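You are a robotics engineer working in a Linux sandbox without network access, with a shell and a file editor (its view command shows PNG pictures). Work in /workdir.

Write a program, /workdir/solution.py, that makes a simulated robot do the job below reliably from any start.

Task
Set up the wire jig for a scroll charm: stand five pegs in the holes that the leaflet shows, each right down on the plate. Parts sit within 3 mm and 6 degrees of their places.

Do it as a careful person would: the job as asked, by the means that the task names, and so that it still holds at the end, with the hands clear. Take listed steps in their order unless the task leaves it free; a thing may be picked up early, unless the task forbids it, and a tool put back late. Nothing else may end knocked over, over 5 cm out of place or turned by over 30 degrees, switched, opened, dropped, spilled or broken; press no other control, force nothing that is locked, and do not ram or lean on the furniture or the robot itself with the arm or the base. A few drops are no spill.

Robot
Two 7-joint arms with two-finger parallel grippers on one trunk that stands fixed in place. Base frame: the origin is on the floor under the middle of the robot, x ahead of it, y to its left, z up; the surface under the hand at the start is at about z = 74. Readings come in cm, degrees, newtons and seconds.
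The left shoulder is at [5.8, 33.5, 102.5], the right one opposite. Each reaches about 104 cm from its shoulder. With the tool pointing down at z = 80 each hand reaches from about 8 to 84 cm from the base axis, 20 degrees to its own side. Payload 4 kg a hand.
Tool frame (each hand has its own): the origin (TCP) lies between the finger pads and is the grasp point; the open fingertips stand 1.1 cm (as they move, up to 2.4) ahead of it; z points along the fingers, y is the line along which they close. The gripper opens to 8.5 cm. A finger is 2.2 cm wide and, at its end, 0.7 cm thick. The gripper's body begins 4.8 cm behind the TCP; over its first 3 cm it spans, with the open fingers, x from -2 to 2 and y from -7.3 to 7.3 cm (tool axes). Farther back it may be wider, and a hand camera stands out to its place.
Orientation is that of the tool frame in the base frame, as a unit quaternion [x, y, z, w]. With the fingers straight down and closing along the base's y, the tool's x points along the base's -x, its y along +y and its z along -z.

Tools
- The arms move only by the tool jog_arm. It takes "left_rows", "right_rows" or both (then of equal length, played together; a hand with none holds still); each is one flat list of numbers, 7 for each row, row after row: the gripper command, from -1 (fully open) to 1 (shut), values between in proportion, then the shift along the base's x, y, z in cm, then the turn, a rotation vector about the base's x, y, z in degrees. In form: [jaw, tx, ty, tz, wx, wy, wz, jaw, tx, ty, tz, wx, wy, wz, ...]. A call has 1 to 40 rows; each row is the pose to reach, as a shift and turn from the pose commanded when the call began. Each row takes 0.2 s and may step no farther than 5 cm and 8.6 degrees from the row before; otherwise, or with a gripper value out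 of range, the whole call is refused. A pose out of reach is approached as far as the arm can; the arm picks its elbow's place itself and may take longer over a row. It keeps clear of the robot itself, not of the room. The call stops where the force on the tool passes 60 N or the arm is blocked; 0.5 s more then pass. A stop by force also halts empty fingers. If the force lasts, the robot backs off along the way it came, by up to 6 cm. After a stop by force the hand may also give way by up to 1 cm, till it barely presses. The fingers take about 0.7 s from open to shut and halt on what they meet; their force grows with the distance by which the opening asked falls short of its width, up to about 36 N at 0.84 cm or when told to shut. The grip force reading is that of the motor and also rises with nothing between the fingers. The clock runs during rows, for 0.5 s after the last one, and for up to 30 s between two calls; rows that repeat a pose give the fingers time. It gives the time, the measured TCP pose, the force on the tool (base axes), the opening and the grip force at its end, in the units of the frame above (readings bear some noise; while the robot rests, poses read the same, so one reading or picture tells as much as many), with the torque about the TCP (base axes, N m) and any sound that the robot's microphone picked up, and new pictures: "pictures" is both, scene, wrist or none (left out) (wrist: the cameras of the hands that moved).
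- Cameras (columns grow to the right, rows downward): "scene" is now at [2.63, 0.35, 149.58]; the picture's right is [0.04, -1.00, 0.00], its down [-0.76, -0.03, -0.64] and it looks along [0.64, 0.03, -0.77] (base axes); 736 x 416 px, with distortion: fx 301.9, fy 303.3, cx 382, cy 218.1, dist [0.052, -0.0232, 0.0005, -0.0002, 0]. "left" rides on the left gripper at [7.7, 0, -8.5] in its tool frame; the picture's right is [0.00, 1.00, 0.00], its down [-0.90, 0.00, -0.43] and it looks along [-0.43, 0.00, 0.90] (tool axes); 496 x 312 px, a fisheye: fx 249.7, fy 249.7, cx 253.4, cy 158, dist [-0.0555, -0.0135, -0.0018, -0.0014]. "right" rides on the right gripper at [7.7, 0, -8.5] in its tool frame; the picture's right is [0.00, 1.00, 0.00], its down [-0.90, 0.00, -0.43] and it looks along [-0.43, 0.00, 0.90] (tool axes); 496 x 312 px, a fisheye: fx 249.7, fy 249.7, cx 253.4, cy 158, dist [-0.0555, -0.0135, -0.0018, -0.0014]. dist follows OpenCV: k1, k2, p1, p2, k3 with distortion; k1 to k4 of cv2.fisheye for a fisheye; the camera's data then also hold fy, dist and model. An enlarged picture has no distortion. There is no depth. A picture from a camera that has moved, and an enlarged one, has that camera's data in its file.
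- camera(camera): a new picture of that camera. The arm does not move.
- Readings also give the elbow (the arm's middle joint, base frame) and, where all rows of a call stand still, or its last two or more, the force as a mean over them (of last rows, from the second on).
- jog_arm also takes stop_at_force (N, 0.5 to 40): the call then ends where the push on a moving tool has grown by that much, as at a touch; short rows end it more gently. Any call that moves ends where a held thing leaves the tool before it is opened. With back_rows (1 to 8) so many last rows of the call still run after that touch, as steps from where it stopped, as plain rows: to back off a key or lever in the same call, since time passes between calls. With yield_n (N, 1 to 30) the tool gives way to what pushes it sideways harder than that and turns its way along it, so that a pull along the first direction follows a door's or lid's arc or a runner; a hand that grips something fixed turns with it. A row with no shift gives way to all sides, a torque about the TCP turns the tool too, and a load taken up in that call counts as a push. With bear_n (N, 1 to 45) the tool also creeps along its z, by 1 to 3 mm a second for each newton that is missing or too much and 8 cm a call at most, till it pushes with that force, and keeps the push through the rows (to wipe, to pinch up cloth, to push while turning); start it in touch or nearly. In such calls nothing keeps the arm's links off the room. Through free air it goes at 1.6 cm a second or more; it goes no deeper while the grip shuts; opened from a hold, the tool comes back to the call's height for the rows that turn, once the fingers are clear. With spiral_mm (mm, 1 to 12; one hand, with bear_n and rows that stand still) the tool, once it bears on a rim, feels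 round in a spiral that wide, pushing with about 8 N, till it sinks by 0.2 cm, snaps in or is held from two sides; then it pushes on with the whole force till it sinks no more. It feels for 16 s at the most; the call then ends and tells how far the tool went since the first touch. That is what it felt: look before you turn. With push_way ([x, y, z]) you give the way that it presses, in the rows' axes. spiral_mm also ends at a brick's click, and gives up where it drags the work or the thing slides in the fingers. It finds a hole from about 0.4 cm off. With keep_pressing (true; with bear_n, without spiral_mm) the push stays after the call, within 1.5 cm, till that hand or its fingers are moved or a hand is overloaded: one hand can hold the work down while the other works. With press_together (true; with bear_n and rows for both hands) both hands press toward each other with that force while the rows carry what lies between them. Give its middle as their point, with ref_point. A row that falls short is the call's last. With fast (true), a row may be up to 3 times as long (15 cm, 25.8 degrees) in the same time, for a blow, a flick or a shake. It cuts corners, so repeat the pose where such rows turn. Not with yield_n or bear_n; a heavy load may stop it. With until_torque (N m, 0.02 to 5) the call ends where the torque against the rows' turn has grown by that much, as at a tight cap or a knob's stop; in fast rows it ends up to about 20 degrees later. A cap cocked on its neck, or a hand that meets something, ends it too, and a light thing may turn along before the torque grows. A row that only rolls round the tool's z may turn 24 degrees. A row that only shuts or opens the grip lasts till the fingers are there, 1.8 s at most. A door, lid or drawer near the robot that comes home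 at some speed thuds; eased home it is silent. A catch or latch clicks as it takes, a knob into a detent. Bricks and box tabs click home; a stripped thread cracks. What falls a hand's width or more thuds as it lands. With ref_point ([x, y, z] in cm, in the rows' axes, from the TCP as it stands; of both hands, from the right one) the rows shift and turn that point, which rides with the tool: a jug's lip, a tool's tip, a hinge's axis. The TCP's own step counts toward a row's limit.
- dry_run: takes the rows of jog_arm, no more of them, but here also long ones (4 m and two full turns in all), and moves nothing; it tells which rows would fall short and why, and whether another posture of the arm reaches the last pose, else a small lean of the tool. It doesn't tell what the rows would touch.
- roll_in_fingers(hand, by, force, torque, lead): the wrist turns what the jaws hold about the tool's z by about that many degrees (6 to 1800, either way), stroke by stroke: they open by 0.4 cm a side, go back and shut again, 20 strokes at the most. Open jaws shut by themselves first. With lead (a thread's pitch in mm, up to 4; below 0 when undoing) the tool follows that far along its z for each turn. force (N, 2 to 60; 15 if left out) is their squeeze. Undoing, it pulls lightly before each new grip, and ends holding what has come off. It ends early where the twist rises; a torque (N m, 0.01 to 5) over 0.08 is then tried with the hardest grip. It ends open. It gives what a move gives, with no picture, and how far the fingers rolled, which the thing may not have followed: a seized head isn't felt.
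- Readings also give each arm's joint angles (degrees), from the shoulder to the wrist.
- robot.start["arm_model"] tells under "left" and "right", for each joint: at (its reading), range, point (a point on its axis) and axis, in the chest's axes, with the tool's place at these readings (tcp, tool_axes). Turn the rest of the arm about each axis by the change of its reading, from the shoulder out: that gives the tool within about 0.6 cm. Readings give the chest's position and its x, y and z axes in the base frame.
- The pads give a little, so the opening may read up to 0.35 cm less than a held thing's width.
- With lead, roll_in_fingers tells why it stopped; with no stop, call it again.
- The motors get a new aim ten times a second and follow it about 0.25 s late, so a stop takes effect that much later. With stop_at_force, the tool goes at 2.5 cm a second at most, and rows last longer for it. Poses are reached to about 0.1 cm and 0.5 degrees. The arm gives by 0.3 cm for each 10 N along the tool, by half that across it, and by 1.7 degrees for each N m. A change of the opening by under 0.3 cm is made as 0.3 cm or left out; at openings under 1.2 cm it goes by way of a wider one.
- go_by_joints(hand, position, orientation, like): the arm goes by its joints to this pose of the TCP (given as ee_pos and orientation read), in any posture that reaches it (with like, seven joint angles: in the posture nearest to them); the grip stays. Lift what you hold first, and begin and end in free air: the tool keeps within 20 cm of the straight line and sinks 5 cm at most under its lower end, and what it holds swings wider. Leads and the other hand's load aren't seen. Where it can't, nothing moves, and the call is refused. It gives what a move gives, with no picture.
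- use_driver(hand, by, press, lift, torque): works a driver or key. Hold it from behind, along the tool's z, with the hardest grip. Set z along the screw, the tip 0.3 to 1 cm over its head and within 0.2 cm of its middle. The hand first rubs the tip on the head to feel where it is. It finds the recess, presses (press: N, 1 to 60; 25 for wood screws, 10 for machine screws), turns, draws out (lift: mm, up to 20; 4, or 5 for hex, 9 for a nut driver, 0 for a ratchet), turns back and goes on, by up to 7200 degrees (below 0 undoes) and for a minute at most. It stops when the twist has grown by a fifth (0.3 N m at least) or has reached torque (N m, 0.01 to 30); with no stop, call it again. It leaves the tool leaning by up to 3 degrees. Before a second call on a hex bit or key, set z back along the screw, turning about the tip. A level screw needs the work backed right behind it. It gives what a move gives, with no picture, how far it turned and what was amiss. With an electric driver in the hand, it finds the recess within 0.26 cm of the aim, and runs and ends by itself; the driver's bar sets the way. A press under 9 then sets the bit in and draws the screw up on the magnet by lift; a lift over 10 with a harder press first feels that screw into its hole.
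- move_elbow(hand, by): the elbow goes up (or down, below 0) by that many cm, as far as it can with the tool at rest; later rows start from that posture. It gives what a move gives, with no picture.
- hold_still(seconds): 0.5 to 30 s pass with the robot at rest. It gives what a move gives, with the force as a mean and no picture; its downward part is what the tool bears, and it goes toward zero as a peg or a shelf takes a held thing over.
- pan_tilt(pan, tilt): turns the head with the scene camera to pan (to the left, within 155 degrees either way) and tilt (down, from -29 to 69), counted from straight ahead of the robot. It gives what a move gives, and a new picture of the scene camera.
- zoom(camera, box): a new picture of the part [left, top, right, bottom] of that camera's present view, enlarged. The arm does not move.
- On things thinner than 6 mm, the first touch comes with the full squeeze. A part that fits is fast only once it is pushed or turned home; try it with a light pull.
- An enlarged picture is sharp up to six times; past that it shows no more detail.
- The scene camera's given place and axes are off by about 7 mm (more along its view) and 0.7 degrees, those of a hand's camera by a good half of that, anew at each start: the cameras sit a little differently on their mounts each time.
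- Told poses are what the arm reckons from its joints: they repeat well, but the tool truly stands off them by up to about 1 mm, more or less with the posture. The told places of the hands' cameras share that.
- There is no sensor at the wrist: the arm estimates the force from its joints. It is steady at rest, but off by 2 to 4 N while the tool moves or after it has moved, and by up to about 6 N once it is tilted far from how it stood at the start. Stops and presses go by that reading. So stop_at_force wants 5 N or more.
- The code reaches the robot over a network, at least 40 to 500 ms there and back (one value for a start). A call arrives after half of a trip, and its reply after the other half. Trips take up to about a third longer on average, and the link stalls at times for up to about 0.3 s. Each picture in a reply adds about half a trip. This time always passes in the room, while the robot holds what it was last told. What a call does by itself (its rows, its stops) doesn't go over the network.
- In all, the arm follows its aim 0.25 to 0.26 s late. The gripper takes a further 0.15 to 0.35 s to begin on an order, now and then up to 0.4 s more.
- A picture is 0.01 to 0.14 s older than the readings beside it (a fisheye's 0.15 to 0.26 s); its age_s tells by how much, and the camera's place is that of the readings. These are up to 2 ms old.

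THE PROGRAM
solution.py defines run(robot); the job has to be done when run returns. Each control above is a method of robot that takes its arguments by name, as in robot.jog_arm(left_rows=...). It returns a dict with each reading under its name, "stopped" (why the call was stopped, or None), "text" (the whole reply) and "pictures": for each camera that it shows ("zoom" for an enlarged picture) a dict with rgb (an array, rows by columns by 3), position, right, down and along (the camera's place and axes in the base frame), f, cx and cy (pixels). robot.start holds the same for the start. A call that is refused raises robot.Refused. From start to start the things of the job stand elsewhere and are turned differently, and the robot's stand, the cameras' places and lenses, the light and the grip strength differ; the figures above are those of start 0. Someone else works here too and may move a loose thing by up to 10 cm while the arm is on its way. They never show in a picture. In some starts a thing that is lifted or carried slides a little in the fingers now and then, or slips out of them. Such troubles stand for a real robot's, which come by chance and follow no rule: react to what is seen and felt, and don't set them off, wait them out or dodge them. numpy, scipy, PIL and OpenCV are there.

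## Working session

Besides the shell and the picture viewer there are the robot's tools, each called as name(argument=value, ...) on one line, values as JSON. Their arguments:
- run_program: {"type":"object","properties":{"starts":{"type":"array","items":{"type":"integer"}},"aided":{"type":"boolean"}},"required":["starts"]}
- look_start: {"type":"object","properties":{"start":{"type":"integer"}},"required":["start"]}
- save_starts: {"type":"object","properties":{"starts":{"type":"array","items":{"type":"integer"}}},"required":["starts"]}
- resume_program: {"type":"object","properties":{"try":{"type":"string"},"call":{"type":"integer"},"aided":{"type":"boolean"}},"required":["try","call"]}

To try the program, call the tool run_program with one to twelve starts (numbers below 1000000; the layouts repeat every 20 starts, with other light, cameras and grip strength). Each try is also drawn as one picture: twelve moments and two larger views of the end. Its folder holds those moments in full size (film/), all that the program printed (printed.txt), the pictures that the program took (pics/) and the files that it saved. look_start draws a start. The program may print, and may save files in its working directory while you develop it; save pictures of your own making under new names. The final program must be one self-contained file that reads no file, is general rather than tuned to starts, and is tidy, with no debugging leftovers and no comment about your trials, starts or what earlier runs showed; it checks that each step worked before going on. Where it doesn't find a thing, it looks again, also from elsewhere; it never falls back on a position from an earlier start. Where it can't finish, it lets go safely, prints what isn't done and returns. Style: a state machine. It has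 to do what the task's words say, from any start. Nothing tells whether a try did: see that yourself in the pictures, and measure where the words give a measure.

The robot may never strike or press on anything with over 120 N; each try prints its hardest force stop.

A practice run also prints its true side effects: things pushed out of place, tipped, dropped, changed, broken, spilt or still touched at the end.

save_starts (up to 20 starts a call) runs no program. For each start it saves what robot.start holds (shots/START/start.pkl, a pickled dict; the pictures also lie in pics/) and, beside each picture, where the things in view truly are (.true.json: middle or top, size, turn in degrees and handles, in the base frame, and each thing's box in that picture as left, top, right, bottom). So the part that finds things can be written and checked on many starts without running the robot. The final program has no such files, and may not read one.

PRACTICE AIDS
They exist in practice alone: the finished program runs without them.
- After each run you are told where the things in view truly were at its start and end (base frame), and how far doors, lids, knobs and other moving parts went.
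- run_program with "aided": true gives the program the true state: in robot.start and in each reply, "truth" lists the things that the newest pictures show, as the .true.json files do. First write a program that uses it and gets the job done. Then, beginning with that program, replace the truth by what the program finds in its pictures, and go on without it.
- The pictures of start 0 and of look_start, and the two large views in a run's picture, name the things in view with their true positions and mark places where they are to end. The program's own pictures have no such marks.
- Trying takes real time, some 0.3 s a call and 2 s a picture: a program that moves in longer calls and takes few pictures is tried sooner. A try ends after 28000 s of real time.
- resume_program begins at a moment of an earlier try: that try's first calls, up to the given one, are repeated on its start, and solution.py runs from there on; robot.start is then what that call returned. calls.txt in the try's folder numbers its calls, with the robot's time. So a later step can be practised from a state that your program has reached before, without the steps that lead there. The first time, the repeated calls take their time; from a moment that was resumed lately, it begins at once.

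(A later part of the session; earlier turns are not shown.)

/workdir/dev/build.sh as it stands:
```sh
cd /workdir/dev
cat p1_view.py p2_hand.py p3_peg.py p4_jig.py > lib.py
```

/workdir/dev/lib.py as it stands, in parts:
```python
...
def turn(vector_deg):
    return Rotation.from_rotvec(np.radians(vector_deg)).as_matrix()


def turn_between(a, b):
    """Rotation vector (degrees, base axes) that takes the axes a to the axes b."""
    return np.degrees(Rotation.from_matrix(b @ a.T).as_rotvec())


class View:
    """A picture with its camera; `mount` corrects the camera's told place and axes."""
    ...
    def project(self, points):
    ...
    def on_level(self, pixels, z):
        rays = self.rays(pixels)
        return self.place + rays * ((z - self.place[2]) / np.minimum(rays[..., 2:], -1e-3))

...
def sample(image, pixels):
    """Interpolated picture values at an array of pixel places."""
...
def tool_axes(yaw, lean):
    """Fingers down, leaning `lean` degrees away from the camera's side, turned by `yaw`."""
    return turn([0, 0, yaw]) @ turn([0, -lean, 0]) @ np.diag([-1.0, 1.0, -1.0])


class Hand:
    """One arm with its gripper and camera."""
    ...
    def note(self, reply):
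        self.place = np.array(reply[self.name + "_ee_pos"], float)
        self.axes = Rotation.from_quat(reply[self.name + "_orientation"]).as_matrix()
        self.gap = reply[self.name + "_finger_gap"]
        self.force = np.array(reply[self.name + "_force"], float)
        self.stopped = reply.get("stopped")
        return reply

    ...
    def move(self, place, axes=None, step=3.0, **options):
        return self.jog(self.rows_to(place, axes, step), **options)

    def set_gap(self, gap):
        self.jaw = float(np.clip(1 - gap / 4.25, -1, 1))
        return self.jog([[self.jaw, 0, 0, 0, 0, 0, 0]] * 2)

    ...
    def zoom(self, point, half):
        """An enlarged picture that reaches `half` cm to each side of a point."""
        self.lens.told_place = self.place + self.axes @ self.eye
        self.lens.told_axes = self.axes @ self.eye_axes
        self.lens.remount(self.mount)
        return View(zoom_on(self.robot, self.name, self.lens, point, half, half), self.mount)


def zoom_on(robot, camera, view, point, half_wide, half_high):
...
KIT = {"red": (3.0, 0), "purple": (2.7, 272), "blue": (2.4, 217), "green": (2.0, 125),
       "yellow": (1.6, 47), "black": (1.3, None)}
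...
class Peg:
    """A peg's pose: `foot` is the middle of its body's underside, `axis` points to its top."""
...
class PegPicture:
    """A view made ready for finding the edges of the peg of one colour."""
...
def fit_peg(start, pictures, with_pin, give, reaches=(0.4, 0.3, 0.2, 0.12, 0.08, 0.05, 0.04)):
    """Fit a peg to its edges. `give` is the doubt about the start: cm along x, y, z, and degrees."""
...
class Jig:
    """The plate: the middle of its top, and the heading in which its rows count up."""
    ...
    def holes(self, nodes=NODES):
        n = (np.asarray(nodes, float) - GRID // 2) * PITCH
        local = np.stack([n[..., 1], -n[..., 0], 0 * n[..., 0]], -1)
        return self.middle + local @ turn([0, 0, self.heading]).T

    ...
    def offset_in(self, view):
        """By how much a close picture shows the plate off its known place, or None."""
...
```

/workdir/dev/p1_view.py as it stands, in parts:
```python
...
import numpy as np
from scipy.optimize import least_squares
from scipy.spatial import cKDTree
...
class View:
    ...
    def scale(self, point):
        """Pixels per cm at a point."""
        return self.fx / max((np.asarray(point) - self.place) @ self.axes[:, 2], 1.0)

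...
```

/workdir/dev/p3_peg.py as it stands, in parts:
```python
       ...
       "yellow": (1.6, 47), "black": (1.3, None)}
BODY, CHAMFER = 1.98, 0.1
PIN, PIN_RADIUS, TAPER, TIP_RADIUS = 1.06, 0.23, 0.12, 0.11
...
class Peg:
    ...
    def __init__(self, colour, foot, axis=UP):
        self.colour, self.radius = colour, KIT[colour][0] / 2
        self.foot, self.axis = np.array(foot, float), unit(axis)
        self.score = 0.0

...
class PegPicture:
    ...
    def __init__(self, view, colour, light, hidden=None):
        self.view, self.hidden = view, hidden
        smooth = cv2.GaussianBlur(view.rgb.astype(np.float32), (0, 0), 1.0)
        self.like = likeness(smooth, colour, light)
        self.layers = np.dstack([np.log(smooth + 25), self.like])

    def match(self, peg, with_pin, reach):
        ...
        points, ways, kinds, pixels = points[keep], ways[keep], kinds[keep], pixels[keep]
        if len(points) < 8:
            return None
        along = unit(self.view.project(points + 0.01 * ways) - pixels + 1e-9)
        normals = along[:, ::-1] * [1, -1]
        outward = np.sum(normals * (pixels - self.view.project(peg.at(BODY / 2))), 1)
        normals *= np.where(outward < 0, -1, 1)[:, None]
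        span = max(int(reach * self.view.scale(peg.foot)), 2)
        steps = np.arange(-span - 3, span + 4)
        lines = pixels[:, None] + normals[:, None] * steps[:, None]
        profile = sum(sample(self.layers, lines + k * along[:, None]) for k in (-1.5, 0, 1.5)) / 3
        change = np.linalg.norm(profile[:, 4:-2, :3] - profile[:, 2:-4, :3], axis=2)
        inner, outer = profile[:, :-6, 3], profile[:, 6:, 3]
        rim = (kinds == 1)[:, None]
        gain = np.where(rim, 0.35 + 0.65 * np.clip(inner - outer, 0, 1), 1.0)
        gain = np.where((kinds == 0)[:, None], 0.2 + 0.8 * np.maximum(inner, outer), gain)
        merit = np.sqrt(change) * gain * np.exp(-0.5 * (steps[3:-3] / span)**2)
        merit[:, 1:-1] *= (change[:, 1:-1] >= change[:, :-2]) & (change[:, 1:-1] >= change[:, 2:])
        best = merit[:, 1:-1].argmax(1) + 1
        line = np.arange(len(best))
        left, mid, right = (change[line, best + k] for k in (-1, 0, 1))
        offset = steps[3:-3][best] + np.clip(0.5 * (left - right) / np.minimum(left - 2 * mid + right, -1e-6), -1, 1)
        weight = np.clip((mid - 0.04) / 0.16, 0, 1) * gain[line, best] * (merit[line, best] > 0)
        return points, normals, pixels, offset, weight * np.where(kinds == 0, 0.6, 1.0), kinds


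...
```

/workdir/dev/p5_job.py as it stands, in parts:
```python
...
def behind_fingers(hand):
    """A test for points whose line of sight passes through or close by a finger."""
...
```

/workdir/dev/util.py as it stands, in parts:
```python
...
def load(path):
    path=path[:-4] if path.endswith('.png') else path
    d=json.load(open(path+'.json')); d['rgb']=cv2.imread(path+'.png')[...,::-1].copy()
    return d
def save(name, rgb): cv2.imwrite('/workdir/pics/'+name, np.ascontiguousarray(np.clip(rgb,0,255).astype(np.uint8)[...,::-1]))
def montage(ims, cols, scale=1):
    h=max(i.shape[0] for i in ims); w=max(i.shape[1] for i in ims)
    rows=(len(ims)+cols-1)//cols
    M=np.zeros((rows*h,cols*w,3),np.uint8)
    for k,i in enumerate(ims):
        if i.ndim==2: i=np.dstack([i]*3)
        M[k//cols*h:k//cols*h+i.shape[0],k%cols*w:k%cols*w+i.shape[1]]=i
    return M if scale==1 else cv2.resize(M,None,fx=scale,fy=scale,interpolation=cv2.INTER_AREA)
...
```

```bash
cd /workdir/dev; head -62 ../runs/007_start0/printed.txt | cut -c1-170; ls ../runs/007_start0 | head -8; cat > fits.py <<'EOF'
import sys
from util import *
run=sys.argv[1]; ids=[int(a) for a in sys.argv[2:]]
ims=[cv2.imread(glob.glob(f'/workdir/runs/{run}/**/fit_{i:03d}.jpg',recursive=True)[0])[...,::-1] for i in ids]
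save('m.png',montage(ims,min(len(ims),3 if len(ims)<=6 else 4),1 if len(ims)<=3 else 0.8 if len(ims)<=6 else 0.65))
EOF
```

```text
{'red': (1, 1), 'blue': (3, 2), 'green': (1, 3), 'yellow': (4, 0), 'black': (3, 4)} ['blue', 'red', 'black', 'yellow', 'green']
left 4 [-0.159 -0.1    0.159  0.157  0.481  0.203] [70.03  -0.03  76.549] -0.012447184657444516 0.23762339411212238 [165. 158. 138.]
right 4 [-0.069 -0.101  0.301 -0.202  0.374  0.082] [69.971  0.052 76.411] 0.2430409034736404 0.23633862820608473 [190. 179. 155.]
blue spots [array([66.683, 25.573, 76.   ])]
   #1 seen blue [65.94  25.662 75.877] ax [0.    0.004 1.   ] score 0.55 fill 0.93
   #2 near blue [65.868 25.706 75.957] ax [0.002 0.003 1.   ] score 0.39 fill 0.93
   at [65.19 25.7  78.93] None
   #3 gripped blue [65.951 25.702 75.953] ax [-0.002  0.003  1.   ] score 0.50 fill 0.66 | in hand [0.591 0.035 2.927] lean 25.3 roll 0.2 gap 2.4
   #4 carried blue [70.077 -2.223 81.216] ax [-0.004  0.001  1.   ] score 0.55 fill 0.67 | in hand [0.605 0.041 3.038] lean 25.2 roll 0.1 gap 2.36
   #5 hover blue [70.007 -2.231 78.016] ax [-0.002  0.002  1.   ] score 0.58 fill 0.68 | in hand [0.597 0.002 2.997] lean 25.3 roll 0.1 gap 2.36
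   offset [0.016 0.026 0.039] miss [ 0.036  0.028 -0.068]
   #6 hover blue [70.071 -2.26  77.897] ax [-0.002  0.002  1.   ] score 0.57 fill 0.68 | in hand [0.633 0.004 3.035] lean 25.3 roll 0.1 gap 2.36
   offset [-0.015  0.011  0.007] miss [-0.059  0.043  0.019]
   #7 hover blue [70.016 -2.182 77.949] ax [-0.002  0.002  1.   ] score 0.57 fill 0.68 | in hand [ 0.693 -0.018  3.082] lean 25.3 roll 0.2 gap 2.36
   offset [-0.022  0.02  -0.022] miss [-0.011 -0.026 -0.062]
   INSERT [ 0.06  -0.03  -0.048] [1.6 1.5 4.3] 
   #8 seated blue [70.14  -2.2   76.545] ax [-0.006  0.002  1.   ] score 0.43 fill 0.59 | in hand [ 0.62  -0.     3.046] lean 25.3 roll 0.0 gap 2.36
   seated vs hole [ 0.089  0.008 -0.006]
   #9 left blue [70.074 -2.185 76.507] ax [-0.004  0.002  1.   ] score 0.61 fill 0.93
   left vs hole [ 0.045  0.045 -0.042]
red spots [array([ 62.246, -32.812,  76.   ])]
   #10 seen red [ 61.67  -32.715  75.768] ax [0.002 0.002 1.   ] score 0.54 fill 0.97
   #11 near red [ 61.597 -32.715  75.859] ax [0.005 0.004 1.   ] score 0.51 fill 0.97
   at [ 60.9  -32.72  78.75] None
   #12 gripped red [ 61.669 -32.705  75.818] ax [0.001 0.001 1.   ] score 0.56 fill 0.92 | in hand [0.553 0.014 3.017] lean 24.8 roll 0.0 gap 3.0
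   #13 carried red [67.877  2.251 81.3  ] ax [-0.009  0.     1.   ] score 0.71 fill 0.91 | in hand [0.509 0.02  3.006] lean 24.4 roll -0.0 gap 3.0
   #14 hover red [67.754  2.212 77.807] ax [-0.007 -0.001  1.   ] score 0.73 fill 0.93 | in hand [0.564 0.025 3.117] lean 24.6 roll 0.0 gap 3.0
   offset [-0.036 -0.008  0.011] miss [-0.035  0.022 -0.024]
   #15 hover red [67.753  2.212 77.807] ax [-0.007 -0.     1.   ] score 0.74 fill 0.93 | in hand [0.512 0.025 3.051] lean 24.6 roll 0.0 gap 3.0
   offset [-0.024 -0.011  0.023] miss [-0.022  0.02  -0.013]
   INSERT [ 0.11   0.01  -0.037] [0.8 1.  6.2] 
   #16 seated red [67.855  2.221 76.417] ax [-0.007 -0.001  1.   ] score 0.57 fill 0.81 | in hand [0.518 0.025 3.029] lean 24.6 roll -0.0 gap 3.0
   seated vs hole [ 0.101 -0.031 -0.02 ]
   #17 left red [67.81   2.213 76.382] ax [-0.002  0.001  1.   ] score 0.60 fill 0.90
   left vs hole [ 0.048 -0.03  -0.03 ]
black spots [array([61.834,  3.294, 76.   ]), array([63.658, 20.372, 76.   ])]
   #18 seen black [62.97  20.485 75.853] ax [0.001 0.003 1.   ] score 0.63 fill 0.96
   #19 near black [62.867 20.509 75.981] ax [-0.005  0.001  1.   ] score 0.53 fill 0.97
   at [62.22 20.47 78.94] None
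   #20 gripped black [62.926 20.488 75.927] ax [-0.002  0.007  1.   ] score 0.67 fill 0.79 | in hand [0.648 0.002 3.044] lean 24.8 roll 0.5 gap 1.28
   #21 carried black [74.381 -2.245 81.307] ax [-0.006  0.001  1.   ] score 0.67 fill 0.74 | in hand [0.695 0.049 3.124] lean 24.9 roll 0.2 gap 1.28
   #22 hover black [74.299 -2.246 78.11 ] ax [-0.04   0.001  0.999] score 0.57 fill 0.73 | in hand [0.724 0.018 2.906] lean 22.6 roll 0.2 gap 1.28
   offset [0.008 0.035 0.02 ] miss [ 0.095  0.051 -0.182]
   #23 hover black [74.083 -2.16  78.061] ax [ 0.005 -0.001  1.   ] score 0.42 fill 0.71 | in hand [ 0.98  -0.017  2.609] lean 25.3 roll 0.1 gap 1.28
   offset [-0.019  0.022 -0.016] miss [ 0.333 -0.051 -0.168]
   #24 hover black [74.436 -2.277 77.95 ] ax [ 0.039 -0.007  0.999] score 0.45 fill 0.71 | in hand [ 0.967 -0.013  2.66 ] lean 27.2 roll -0.2 gap 1.28
   offset [-0.023  0.007  0.007] miss [ 0.012  0.045 -0.036]
   #25 hover black [74.394 -2.148 77.953] ax [ 0.034 -0.002  0.999] score 0.46 fill 0.71 | in hand [0.973 0.006 2.599] lean 26.9 roll 0.0 gap 1.28
   offset [-0.012  0.038  0.023] miss [ 0.059 -0.048 -0.022]
   INSERT [ 0.01  -0.02   1.381] [ 1.3 -0.4 -0.1] stopped in row 7 (le
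   #26 seated black [74.576 -2.273 77.918] ax [-0.085 -0.001  0.996] score 0.54 fill 0.71 | in hand [0.91  0.021 2.656] lean 20.1 roll 0.0 gap 1.28
   seated vs hole [ 0.162 -0.059  1.374]
   #27 left black [74.691 -2.27  76.497] ax [ 0.011 -0.004  1.   ] score 0.09 fill 0.59
   left vs hole [ 0.262 -0.039 -0.051]
yellow spots [array([69.652, 30.733, 76.   ])]
   #28 seen yellow [68.859 30.847 75.942] ax [0.008 0.001 1.   ] score 0.57 fill 0.98
   #29 near yellow [68.77  30.872 76.047] ax [ 0.006 -0.002  1.   ] score 0.53 fill 0.97
   at [68.12 30.86 79.04] None
   #30 gripped yellow [68.908 30.895 75.945] ax [-0.004  0.001  1.   ] score 0.58 fill 0.74 | in hand [0.602 0.025 3.154] lean 24.6 roll 0.0 gap 1.6
   #31 carried yellow [65.647 -4.421 81.248] ax [-0.003 -0.001  1.   ] score 0.59 fill 0.76 | in hand [0.559 0.046 3.18 ] lean 24.6 roll -0.2 gap 1.6
   #32 hover yellow [65.682 -4.435 77.963] ax [-0.002  0.001  1.   ] score 0.64 fill 0.77 | in hand [ 0.607 -0.025  3.176] lean 24.7 roll 0.1 gap 1.6
   offset [-0.009  0.014 -0.015] miss [-0.065  0.021 -0.07 ]
calls.txt
film
film.png
fit_001.jpg
fit_002.jpg
fit_003.jpg
fit_004.jpg
fit_005.jpg
```

```bash
cd /workdir/dev; python3 fits.py 007_start0 20 21 22 23 25 26
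```

```text
(no output)
```

View /workdir/pics/m.png

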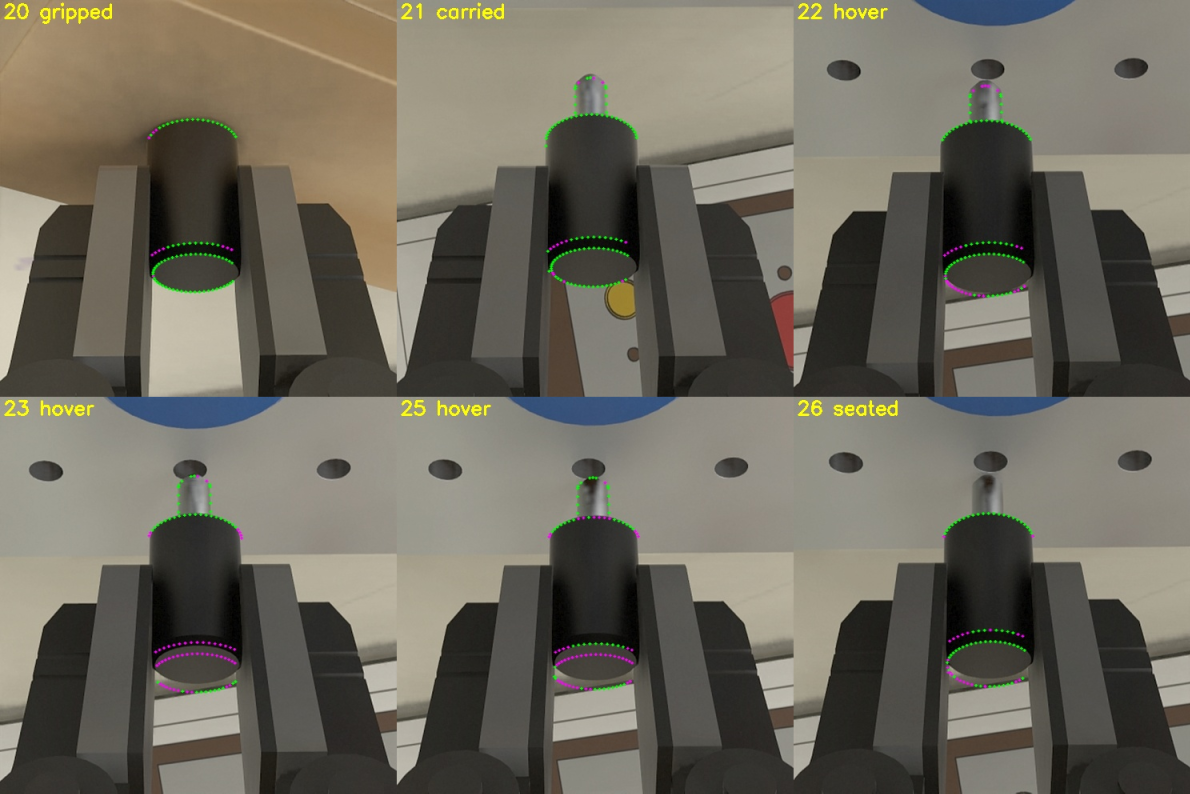

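```bash
cd /workdir/dev; df -h /workdir | tail -1; python3 - <<'EOF'
s=open('p3_peg.py').read()
s=s.replace("self.layers = np.dstack([np.log(smooth + 25), self.like])","self.layers = np.dstack([smooth, self.like])")
s=s.replace("""        change = np.linalg.norm(profile[:, 4:-2, :3] - profile[:, 2:-4, :3], axis=2)
""","""        change = np.linalg.norm(profile[:, 4:-2, :3] - profile[:, 2:-4, :3], axis=2)
        contrast = change / (profile[:, 3:-3, :3].mean(2) + 25)
""")
s=s.replace("merit = np.sqrt(change) * gain","merit = np.sqrt(np.minimum(contrast, 0.3)) * gain")
s=s.replace("weight = np.clip((mid - 0.04) / 0.16, 0, 1)","weight = np.clip((contrast[line, best] - 0.04) / 0.16, 0, 1)")
open('p3_peg.py','w').write(s)
EOF
bash build.sh
cat > t8.py <<'EOF'
import lib
from lib import *
from util import *
import re
np.set_printoptions(precision=3,suppress=True,linewidth=200)
d='../runs/007_start0/pics/'
fs=sorted(glob.glob(d+'*zoom.png'))
print([(f[-12:-9],int(load(f)['f'])) for f in fs])
EOF
python3 t8.py
```

```text
/dev/vda        252G  1.5G   80G   2% /
[('004', 816), ('005', 944), ('006', 1949), ('007', 1936), ('011', 730), ('013', 730), ('016', 725), ('018', 585), ('025', 730), ('027', 732), ('030', 732), ('032', 582), ('039', 1378), ('041', 1161), ('045', 1145), ('050', 1153), ('053', 496), ('054', 1156), ('056', 492), ('057', 1154), ('060', 495), ('061', 1154), ('064', 429), ('065', 1158), ('069', 1233), ('075', 1358), ('078', 1136), ('081', 1126), ('087', 1144), ('089', 485), ('090', 1138), ('092', 484), ('093', 1153), ('096', 419), ('097', 1144), ('101', 1235), ('107', 1393), ('109', 1151), ('113', 1156), ('118', 1161), ('120', 498), ('121', 1159), ('124', 484), ('125', 1144), ('127', 473), ('128', 1107), ('130', 470), ('131', 1107), ('135', 467), ('136', 1113),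 ('139', 1277), ('143', 1373), ('145', 1161), ('148', 1154), ('153', 1168), ('155', 500), ('156', 1181), ('159', 506), ('160', 1170), ('162', 506), ('163', 1170), ('165', 499), ('166', 1170), ('170', 437), ('171', 1168), ('174', 1258), ('180', 1342), ('182', 1138), ('185', 1129), ('190', 1141), ('192', 485), ('193', 1139), ('195', 485), ('196', 1141), ('199', 419), ('200', 1141), ('203', 1219), ('207', 2040)]
```

```bash
cd /workdir/dev; cat > t8.py <<'EOF'
import lib
from lib import *
from util import *
np.set_printoptions(precision=3,suppress=True,linewidth=200)
exec(open('p5_job.py').read().split('class Job')[0])
d='../runs/007_start0/pics/'
ML=np.array([-0.159,-0.1,0.159,0.157,0.481,0.203]); MR=np.array([-0.069,-0.101,0.301,-0.202,0.374,0.082])
JL=Jig([70.03,-0.03,76.549],-0.012); JR=Jig([69.971,0.052,76.411],0.243)
E=np.array([[0,1,0],[-0.9025,0,-0.4307],[-0.4307,0,0.9025]]).T
class H: pass
def pic(i,m,col,light,gap):
    v=View(load(d+f'{i:03d}_zoom'),m)
    h=H(); h.axes=v.told_axes@E.T; h.eye=np.array([7.7,0,-8.5]); h.place=v.told_place-h.axes@h.eye; h.gap=gap; h.eye_axes=E; h.mount=m
    p=PegPicture(v,col,light,behind_fingers(h)); p.hand=h
    return p
cases=[('blue',ML,JL,[39,41,45],[50,54,57,61],(64,65),69,[65.9,25.7],(3,2)),('red',MR,JR,[75,78,81],[87,90,93],(96,97),101,[61.6,-32.7],(1,1)),('black',ML,JL,[107,109,113],[118,121,125,128,131],None,None,[62.9,20.5],(3,4)),
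('yellow',ML,JL,[143,145,148],[153,156,160,163,166],(170,171),174,[68.8,30.9],(4,0)),('green',MR,JR,[180,182,185],[190,193,196],(199,200),203,[65.1,-21.2],(1,3))]
fine=(0.15,0.1,0.06,0.04,0.04)
for col,m,J,blk,held,seat,left,xy,node in cases:
    light=np.array([165,158,138.]) if m is ML else np.array([190,179,155.]); w=KIT[col][0]
    P=[pic(i,m,col,light,g) for i,g in zip(blk,(8.5,w+1.6,w))]
    j=fit_peg(Peg(col,[*xy,J.middle[2]-0.6]),P,False,(1,1,1,5))
    print(col,'joint',j.foot-[0,0,J.middle[2]],j.axis[:2],'singles',*[ (fit_peg(j,[p],False,(1,1,1,5),fine).foot-j.foot) for p in P])
    g=fit_peg(j,[P[2]],False,(1,1,1,5),fine); h=P[2].hand
    gf,ga=(g.foot-h.place)@h.axes,g.axis@h.axes
    out=[]
    for i in held:
        p=pic(i,m,col,light,w); h=p.hand
        q=fit_peg(Peg(col,h.place+h.axes@gf,h.axes@ga),[p],True,(.5,.5,.5,5),fine)
        out.append(np.append((q.foot-h.place)@h.axes-gf,q.score))
    print('     held',*out)
    if seat:
        off=J.offset_in(View(load(d+f'{seat[0]:03d}_zoom'),m)); hole=J.holes(node)+off
        p=pic(seat[1],m,col,light,w); q=fit_peg(Peg(col,hole),[p],False,(.5,.5,.5,5),fine)
        p=pic(left,m,col,light,w+1.2); q2=fit_peg(Peg(col,hole),[p],False,(.5,.5,.5,5),fine)
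        print('     seated',q.foot-hole,q.axis[:2],round(q.score,2),'left',q2.foot-J.holes(node),q2.axis[:2],round(q2.score,2))
EOF
python3 t8.py
```

```text
blue joint [65.808 25.698 -0.535] [0.004 0.003] singles [ 0.094 -0.034 -0.095] [ 0.053  0.013 -0.048] [ 0.14   0.005 -0.056]
     held [0.079 0.    0.102 0.541] [ 0.08  -0.002  0.105  0.566] [ 0.074 -0.005  0.118  0.551] [ 0.076 -0.005  0.116  0.559]
     seated [0.069 0.007 0.005] [-0.006  0.002] 0.42 left [ 0.026  0.045 -0.023] [-0.003  0.002] 0.61
red joint [ 61.602 -32.708  -0.558] [0.004 0.002] singles [ 0.034 -0.002 -0.043] [-0.021 -0.004  0.026] [ 0.111  0.002 -0.049]
     held [ 0.004 -0.003 -0.003  0.742] [ 0.008  0.001 -0.012  0.753] [ 0.008  0.    -0.013  0.749]
     seated [ 0.082 -0.031 -0.009] [-0.007 -0.001] 0.58 left [ 0.028 -0.03  -0.008] [-0.001  0.001] 0.61
black joint [62.891 20.503 -0.599] [-0.002  0.001] singles [ 0.017 -0.013 -0.027] [-0.019  0.013  0.026] [ 0.011 -0.015 -0.006]
     held [0.04  0.006 0.073 0.674] [ 0.14   0.003 -0.136  0.571] [0.037 0.005 0.084 0.664] [ 0.262  0.001 -0.389  0.559] [ 0.286  0.001 -0.439  0.565]
yellow joint [68.76  30.872 -0.497] [ 0.009 -0.003] singles [ 0.014 -0.021 -0.019] [ 0.145  0.005 -0.08 ] [ 0.15   0.026 -0.106]
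     held [ 0.016  0.006 -0.024  0.614] [ 0.014 -0.004 -0.011  0.645] [ 0.013 -0.003 -0.013  0.607] [ 0.014 -0.002 -0.015  0.616] [ 0.014 -0.002 -0.015  0.624]
     seated [0.082 0.019 0.005] [-0.008  0.002] 0.51 left [ 0.044  0.028 -0.015] [-0.006  0.003] 0.66
green joint [ 65.064 -21.183  -0.556] [ 0.001 -0.001] singles [ 0.074 -0.015 -0.093] [ 0.007  0.009 -0.   ] [ 0.112  0.031 -0.055]
     held [ 0.017 -0.008 -0.025  0.607] [ 0.01  -0.011 -0.012  0.605] [ 0.014 -0.009 -0.023  0.572]
     seated [ 0.018 -0.027  0.018] [-0.011 -0.002] 0.37 left [ 0.077 -0.067 -0.003] [-0.004  0.001] 0.58
```

```bash
cd /workdir/dev; python3 - <<'EOF'
s=open('p3_peg.py').read()
s=s.replace("""        steps = np.arange(-span - 3, span + 4)
""","""        deep = max(int(0.16 * self.view.scale(peg.foot)), 4)
        steps = np.arange(-span - deep, span + 4)
""")
s=s.replace("""        change = np.linalg.norm(profile[:, 4:-2, :3] - profile[:, 2:-4, :3], axis=2)
        contrast = change / (profile[:, 3:-3, :3].mean(2) + 25)
        inner, outer = profile[:, :-6, 3], profile[:, 6:, 3]
""","""        inner = sliding_window_view(profile[:, :-6, 3], deep - 2, axis=1).min(2)
        profile, steps = profile[:, deep - 3:], steps[deep - 3:]
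        outer = profile[:, 6:, 3]
        change = np.linalg.norm(profile[:, 4:-2, :3] - profile[:, 2:-4, :3], axis=2)
        contrast = change / (profile[:, 3:-3, :3].mean(2) + 25)
""")
s=s.replace("gain = np.where(rim, 0.35 + 0.65 * np.clip(inner - outer, 0, 1), 1.0)","gain = np.where(rim, 0.3 + 0.7 * inner * (1 - 0.6 * outer), 1.0)")
s=s.replace("self.colour, self.radius = colour, KIT[colour][0] / 2","self.colour, self.radius = colour, KIT[colour][0] / 2 * RS[0] - RS[1]")
s=s.replace("BODY, CHAMFER =","RS = [1, 0]\nBODY, CHAMFER =")
open('p3_peg.py','w').write(s)
s=open('p1_view.py').read()
s=s.replace("from scipy.optimize","from numpy.lib.stride_tricks import sliding_window_view\nfrom scipy.optimize")
open('p1_view.py','w').write(s)
EOF
bash build.sh; python3 t8.py | grep -A1 black
cat > t9.py <<'EOF'
exec(open('t8.py').read().split('for col,m,J')[0])
D=[]
for col,m,J,blk,held,seat,left,xy,node in cases:
    light=np.array([165,158,138.]) if m is ML else np.array([190,179,155.]); w=KIT[col][0]
    P=[pic(i,m,col,light,g) for i,g in zip(blk,(8.5,w+1.6,w))]
    S=None
    if seat:
        off=J.offset_in(View(load(d+f'{seat[0]:03d}_zoom'),m)); hole=J.holes(node)+off
        S=(hole,pic(seat[1],m,col,light,w))
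    D.append((col,J,xy,P,S))
for rs,B,C in [(1,1.98,.1),(1,2.0,.1),(.995,2.0,.1),(.995,1.98,.1),(.995,1.96,.1),(.99,1.98,.1),(.99,2.0,.1),(.995,1.98,.09),(.995,1.98,.11)]:
    lib.RS[0]=rs; lib.BODY=B; lib.CHAMFER=C
    A=[];Sx=[]
    for col,J,xy,P,S in D:
        j=fit_peg(Peg(col,[*xy,J.middle[2]-0.6]),P,False,(1,1,1,5))
        sing=[fit_peg(j,[p],False,(1,1,1,5),fine) for p in P]
        A.append([j.foot[2]-J.middle[2]]+[q.foot[0]-j.foot[0] for q in sing]+[q.axis[0] for q in sing]+[np.mean([q.score for q in sing])])
        if S:
            q=fit_peg(Peg(col,S[0]),[S[1]],False,(.5,.5,.5,5),fine); Sx.append([*(q.foot-S[0])[[0,2]],q.axis[0]])
    print(rs,B,C,np.mean(A,0),np.mean(Sx,0),np.std(Sx,0))
EOF
python3 t9.py
```

```text
black joint [62.891 20.503 -0.599] [-0.002  0.001] singles [ 0.016 -0.013 -0.026] [-0.019  0.013  0.026] [ 0.012 -0.014 -0.007]
     held [0.04  0.006 0.072 0.681] [ 0.14   0.003 -0.135  0.587] [0.037 0.005 0.084 0.686] [0.036 0.004 0.084 0.651] [0.036 0.004 0.085 0.663]
1 1.98 0.1 [-0.549  0.046  0.034  0.106  0.003 -0.001 -0.003  0.57 ] [ 0.064  0.004 -0.008] [0.027 0.01  0.002]
1 2.0 0.1 [-0.572  0.07   0.03   0.167 -0.001 -0.002 -0.008  0.562] [ 0.107 -0.034 -0.011] [0.053 0.019 0.001]
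0.995 2.0 0.1 [-0.565  0.03  -0.     0.155 -0.003 -0.004 -0.01   0.557] [ 0.078 -0.019 -0.012] [0.058 0.021 0.001]
0.995 1.98 0.1 [-0.541  0.004 -0.024  0.093  0.001  0.    -0.006  0.566] [ 0.035  0.019 -0.01 ] [0.031 0.011 0.002]
0.995 1.96 0.1 [-0.52  -0.023 -0.022  0.031  0.006  0.001 -0.001  0.571] [-0.008  0.057 -0.007] [0.008 0.009 0.003]
0.99 1.98 0.1 [-0.533 -0.038 -0.052  0.081 -0.001 -0.002 -0.008  0.562] [ 0.005  0.035 -0.011] [0.035 0.012 0.001]
0.99 2.0 0.1 [-0.558 -0.014 -0.032  0.139 -0.006 -0.006 -0.012  0.552] [ 0.049 -0.004 -0.014] [0.067 0.024 0.001]
0.995 1.98 0.09 [-0.546  0.032  0.002  0.105  0.001 -0.001 -0.002  0.546] [ 0.045  0.01  -0.006] [0.028 0.01  0.002]
0.995 1.98 0.11 [-0.533 -0.018 -0.013  0.083  0.    -0.004 -0.008  0.545] [ 0.024  0.029 -0.012] [0.033 0.012 0.002]
```

```bash
cd /workdir/dev; python3 - <<'EOF'
s=open('p3_peg.py').read()
s=s.replace("KIT[colour][0] / 2 * RS[0] - RS[1]","0.498 * KIT[colour][0]")
s=s.replace("RS = [1, 0]\nBODY, CHAMFER = 1.98, 0.1","BODY, CHAMFER, SEAT = 1.96, 0.1, 0.04")
open('p3_peg.py','w').write(s)
EOF
bash build.sh
cat > x3.py <<'EOF'

def path(h,a,b,place,n=30):
    rows=[]
    for t in np.arange(1,n+1)/n:
        rows+= [-1,*((np.array(place)-h.place)*t),*turn_between(h.axes,tool_axes(*(np.array(a)*(1-t)+np.array(b)*t)))]
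    return [float(v) for v in rows]
def run(robot):
    L,R=Hand(robot,'left'),Hand(robot,'right')
    L.move([42,42,100]); R.move([42,-42,100])
    for place,b in (([55,-5,78],(-135,-55)),([85,5,78],(0,0)),([55,-5,78],(120,0))):
        r=robot.dry_run(right_rows=path(R,(0,0),b,place))
        print({k:v for k,v in r.items() if k!='pictures'})
    for h in (R,):
        for place in ([55,-8,77],[55,8,77],[70,0,79],[68,-28,77],[58,-30,77]):
            out=[]
            for yaw in (-30,-60,-90,-120,-150,-180,-210,-240):
                r=robot.dry_run(right_rows=path(R,(0,0),(yaw,-55),place))
                out.append(r['text'][:28])
            print(place,out)
    R.move([55,-8,90])
    r=robot.jog_arm(right_rows=path(R,(0,0),(-135,-55),[55,-8,84]),pictures='both'); R.note(r)
    print(r['right_joint angles'],r['right_elbow'],r['right_ee_pos'],r['stopped'],r['t'])
    r=robot.jog_arm(right_rows=path(R,(-135,-55),(0,35),[68,-2,84]),pictures='both'); R.note(r)
    print(r['right_joint angles'],r['right_elbow'],r['right_ee_pos'],r['stopped'],r['t'])
    r=robot.jog_arm(right_rows=path(R,(0,35),(-90,0),[60,0,84]),pictures='both'); R.note(r)
    print(r['right_joint angles'],r['right_elbow'],r['right_ee_pos'],r['stopped'],r['t'])
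    sc=View(r['pictures']['scene'])
    zoom_on(robot,'scene',sc,np.array([60,0,92.]),25,17)
EOF
cat lib.py x3.py > ../solution.py
```

```text
(no output)
```

run_program(starts=[0], aided=true)

```text
start 0: the program ran to its end; ended at 54 s after 50 calls; force stops 0; side effects: none; picture: runs/008_start0/film.png
truly, at the start (base frame, cm): red jig peg middle [61.6, -32.8, 76.3], turned -107.0 degrees; blue jig peg middle [65.8, 25.7, 76.3], turned -120.0 degrees; green jig peg middle [65.1, -21.3, 76.3], turned -107.0 degrees; yellow jig peg middle [68.8, 30.9, 76.3], turned -120.0 degrees; black jig peg middle [62.8, 20.5, 76.3], turned -120.0 degrees; purple jig peg middle [63.3, -27.0, 76.3], turned -107.0 degrees; peg block middle [63.3, -27.0, 74.9], turned -107.0 degrees; peg block middle [65.8, 25.7, 74.9], turned -120.0 degrees
truly, at the end (base frame, cm): red jig peg middle [61.6, -32.8, 76.3], turned -107.0 degrees; blue jig peg middle [65.8, 25.7, 76.3], turned -120.0 degrees; green jig peg middle [65.1, -21.3, 76.3], turned -107.0 degrees; yellow jig peg middle [68.8, 30.9, 76.3], turned -120.0 degrees; black jig peg middle [62.8, 20.5, 76.3], turned -120.0 degrees; peg block middle [65.8, 25.7, 74.9], turned -120.0 degrees; purple jig peg middle [63.3, -27.0, 76.3], turned -107.0 degrees; peg block middle [63.3, -27.0, 74.9], turned -107.0 degrees; leaflet middle [91.0, 13.8, 87.3], turned -70.0 degrees
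ze': [3.0, 3.0, 3.0], 'yaw': -107.0, 'tilt': 0, 'foot_top_z': [74.7, 77.8]}, {'name': 'blue jig peg', 'centre': [65.8, 25.7, 76.3], 'size': [2.4, 2.4, 3.0], 'yaw': -120.0, 'tilt': 0, 'foot_top_z': [74.7, 77.8]}, {'name': 'green jig peg', 'centre': [65.1, -21.3, 76.3], 'size': [2.0, 2.0, 3.0], 'yaw': -107.0, 'tilt': 0, 'foot_top_z': [74.7, 77.8]}, {'name': 'yellow jig peg', 'centre': [68.8, 30.9, 76.3], 'size': [1.6, 1.6, 3.0], 'yaw': -120.0, 'tilt': 0, 'foot_top_z': [74.7, 77.8]}, {'name': 'black jig peg', 'centre': [62.8, 20.5, 76.3], 'size': [1.3, 1.3, 3.0], 'yaw': -120.0, 'tilt': 0, 'foot_top_z': [74.7, 77.8]}, {'name': 'purple jig peg', 'centre': [63.3, -27.0, 76.3], 'size': [2.7, 2.7, 3.0], 'yaw': -107.0, 'tilt': 0, 'foot_top_z': [74.7, 77.8]}, {'name': 'peg block', 'centre': [63.3, -27.0, 74.9], 'size': [18.0, 5.0, 1.8], 'yaw': -107.0, 'tilt': 0, 'foot_top_z': [74.0, 75.8]}, {'name': 'peg block', 'centre': [65.8, 25.7, 74.9], 'size': [18.0, 5.0, 1.8], 'yaw': -120.0, 'tilt': 0, 'foot_top_z': [74.0, 75.8]}]}
[55, -8, 77] ['every row is in reach', 'every row is in reach', 'every row is in reach', 'every row is in reach', 'every row is in reach', 'every row is in reach', 'right hand would fall short:', 'right hand would fall short:']
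[55, 8, 77] ['right hand would fall short:', 'every row is in reach', 'every row is in reach', 'every row is in reach', 'every row is in reach', 'every row is in reach', 'right hand would fall short:', 'right hand would fall short:']
[70, 0, 79] ['right hand would fall short:', 'right hand would fall short:', 'every row is in reach', 'every row is in reach', 'every row is in reach', 'every row is in reach', 'right hand would fall short:', 'right hand would fall short:']
[68, -28, 77] ['right hand would fall short:', 'right hand would fall short:', 'every row is in reach', 'every row is in reach', 'every row is in reach', 'every row is in reach', 'right hand would fall short:', 'right hand would fall short:']
[58, -30, 77] ['right hand would fall short:', 'every row is in reach', 'every row is in reach', 'every row is in reach', 'every row is in reach', 'every row is in reach', 'every row is in reach', 'right hand would fall short:']
[-25.2, 62.6, -56.6, 129.9, -9.9, -39.3, 64.1] [39.21, -49.62, 122.3] [55.03, -8.0, 83.97] None 37.4
[30.2, 48.2, -8.5, 85.1, 59.3, 29.7, 97.2] [33.31, -17.73, 130.6] [67.92, -1.89, 83.99] None 44.9
[25.4, 55.4, -13.9, 57.7, 12.2, 68.1, 52.3] [37.4, -18.69, 126.52] [60.08, -0.03, 84.0] None 52.2
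```

```bash
cd /workdir/dev; head -3 ../runs/008_start0/printed.txt | sed "s/'truth'.*//" | cut -c1-700; python3 -c "
from util import *
fs=sorted(glob.glob('../runs/008_start0/pics/*.png'))
fs=[f for f in fs if 'scene' in f or 'zoom' in f][1:]
save('m.png',montage([load(f)['rgb'] for f in fs],2,0.9))"
```

```text
{'stopped': None, 'text': 'every row is in reach', 'every row is in reach': '', 
{'stopped': None, 'text': 'right hand would fall short: row 23, 24, 25, 26, 27, 28, 29, 30 (row 23: joint 4 at its end (1 is at the shoulder); short by 1.8 cm and 0.0 degrees; no clear posture reaches the last pose from here)', 'right hand would fall short': 'row 23, 24, 25, 26, 27, 28, 29, 30 (row 23: joint 4 at its end (1 is at the shoulder); short by 1.8 cm and 0.0 degrees; no clear posture reaches the last pose from here)', 
{'stopped': None, 'text': 'right hand would fall short: row 20, 21, 22, 23, 24, 25, 26, 27, 28, 29, 30 (row 20: joint 6, 7 at its end (1 is at the shoulder); short by 1.2 cm and 3.0 degrees; another posture of the arm reaches the last pose)', 'right hand would fall short': 'row 20, 21, 22, 23, 24, 25, 26, 27, 28, 29, 30 (row 20: joint 6, 7 at its end (1 is at the shoulder); short by 1.2 cm and 3.0 degrees; another posture of the arm reaches the last pose)', 
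```

View /workdir/pics/m.png

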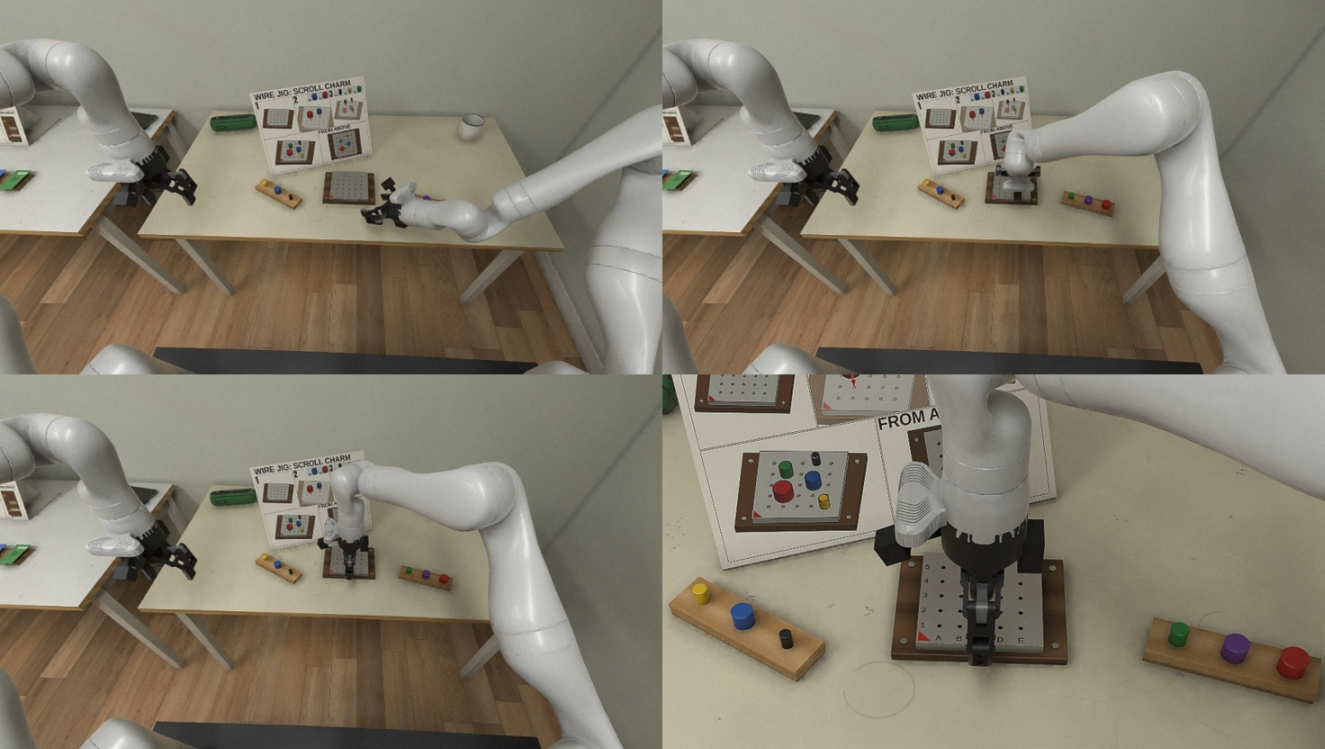

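```bash
cd /workdir/dev; cat > x4.py <<'EOF'

def run(robot):
    L,R=Hand(robot,'left'),Hand(robot,'right')
    L.move([42,42,100]); R.move([48,-15,108])
    sc=View(robot.pan_tilt(pan=-15,tilt=45)['pictures']['scene'])
    def ortho(name,u,v,off=0):
        pic=View(zoom_on(robot,'scene',sc,R.place-6*R.axes[:,2],27,16))
        g=np.stack(np.meshgrid(np.arange(-12,12,0.04),np.arange(-18,5,0.04)),-1)
        P=R.place+g[...,:1]*R.axes[:,u]+g[...,1:]*R.axes[:,2]+off*R.axes[:,v]
        im=(255*(sample(pic.rgb,pic.project(P))/255)**0.6).astype(np.uint8)
        for k in range(-12,12,2): cv2.line(im,((k+12)*25,0),((k+12)*25,575),(255,255,0) if k==0 else (90,160,255),1)
        for k in range(-18,5,2): cv2.line(im,(0,(k+18)*25),(600,(k+18)*25),(255,255,0) if k==0 else (90,160,255),1)
        cv2.imwrite(name,im[...,::-1])
    R.move([42,-15,110],tool_axes(-22,-43))
    for gap in (1.3,4.4):
        R.set_gap(gap); ortho(f'prof{gap}.png',1,0,0.7)
    A=tool_axes(-22,-43)@turn([0,0,90])
    R.move([42,-15,110],A); R.set_gap(1.3); ortho('profside.png',0,1)
EOF
cat lib.py x4.py > ../solution.py
python3 - <<'EOF'
from lib import *
from util import *
np.set_printoptions(precision=2,suppress=True)
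v=View(load('../runs/003_start0/pics/007_zoom'),np.array([-0.01,-0.023,0.32,-0.152,0.132,0.23]))
print(v.on_level(np.array([(102,209),(407,208),(381,452),(132,452)]),76.4)-[70,0,0])
print(v.on_level(np.array([(50,189),(461,188),(419,446),(91,447)]),75.2)-[70,0,0])
EOF
```

```text
[[-6.79 -6.82 76.4 ]
 [-6.79  6.71 76.4 ]
 [ 6.82  6.87 76.4 ]
 [ 6.75 -6.89 76.4 ]]
[[-7.43 -9.43 75.2 ]
 [-7.41  9.42 75.2 ]
 [ 7.38  9.37 75.2 ]
 [ 7.36 -9.57 75.2 ]]
```

run_program(starts=[0], aided=true)

```text
start 0: the program ran to its end; ended at 23 s after 11 calls; force stops 0; side effects: none; picture: runs/009_start0/film.png
truly, at the start (base frame, cm): red jig peg middle [61.6, -32.8, 76.3], turned -107.0 degrees; blue jig peg middle [65.8, 25.7, 76.3], turned -120.0 degrees; green jig peg middle [65.1, -21.3, 76.3], turned -107.0 degrees; yellow jig peg middle [68.8, 30.9, 76.3], turned -120.0 degrees; black jig peg middle [62.8, 20.5, 76.3], turned -120.0 degrees; purple jig peg middle [63.3, -27.0, 76.3], turned -107.0 degrees; peg block middle [63.3, -27.0, 74.9], turned -107.0 degrees; peg block middle [65.8, 25.7, 74.9], turned -120.0 degrees
truly, at the end (base frame, cm): red jig peg middle [61.6, -32.8, 76.3], turned -107.0 degrees; blue jig peg middle [65.8, 25.7, 76.3], turned -120.0 degrees; green jig peg middle [65.1, -21.3, 76.3], turned -107.0 degrees; yellow jig peg middle [68.8, 30.9, 76.3], turned -120.0 degrees; black jig peg middle [62.8, 20.5, 76.3], turned -120.0 degrees; peg block middle [65.8, 25.7, 74.9], turned -120.0 degrees; purple jig peg middle [63.3, -27.0, 76.3], turned -107.0 degrees; peg block middle [63.3, -27.0, 74.9], turned -107.0 degrees
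```

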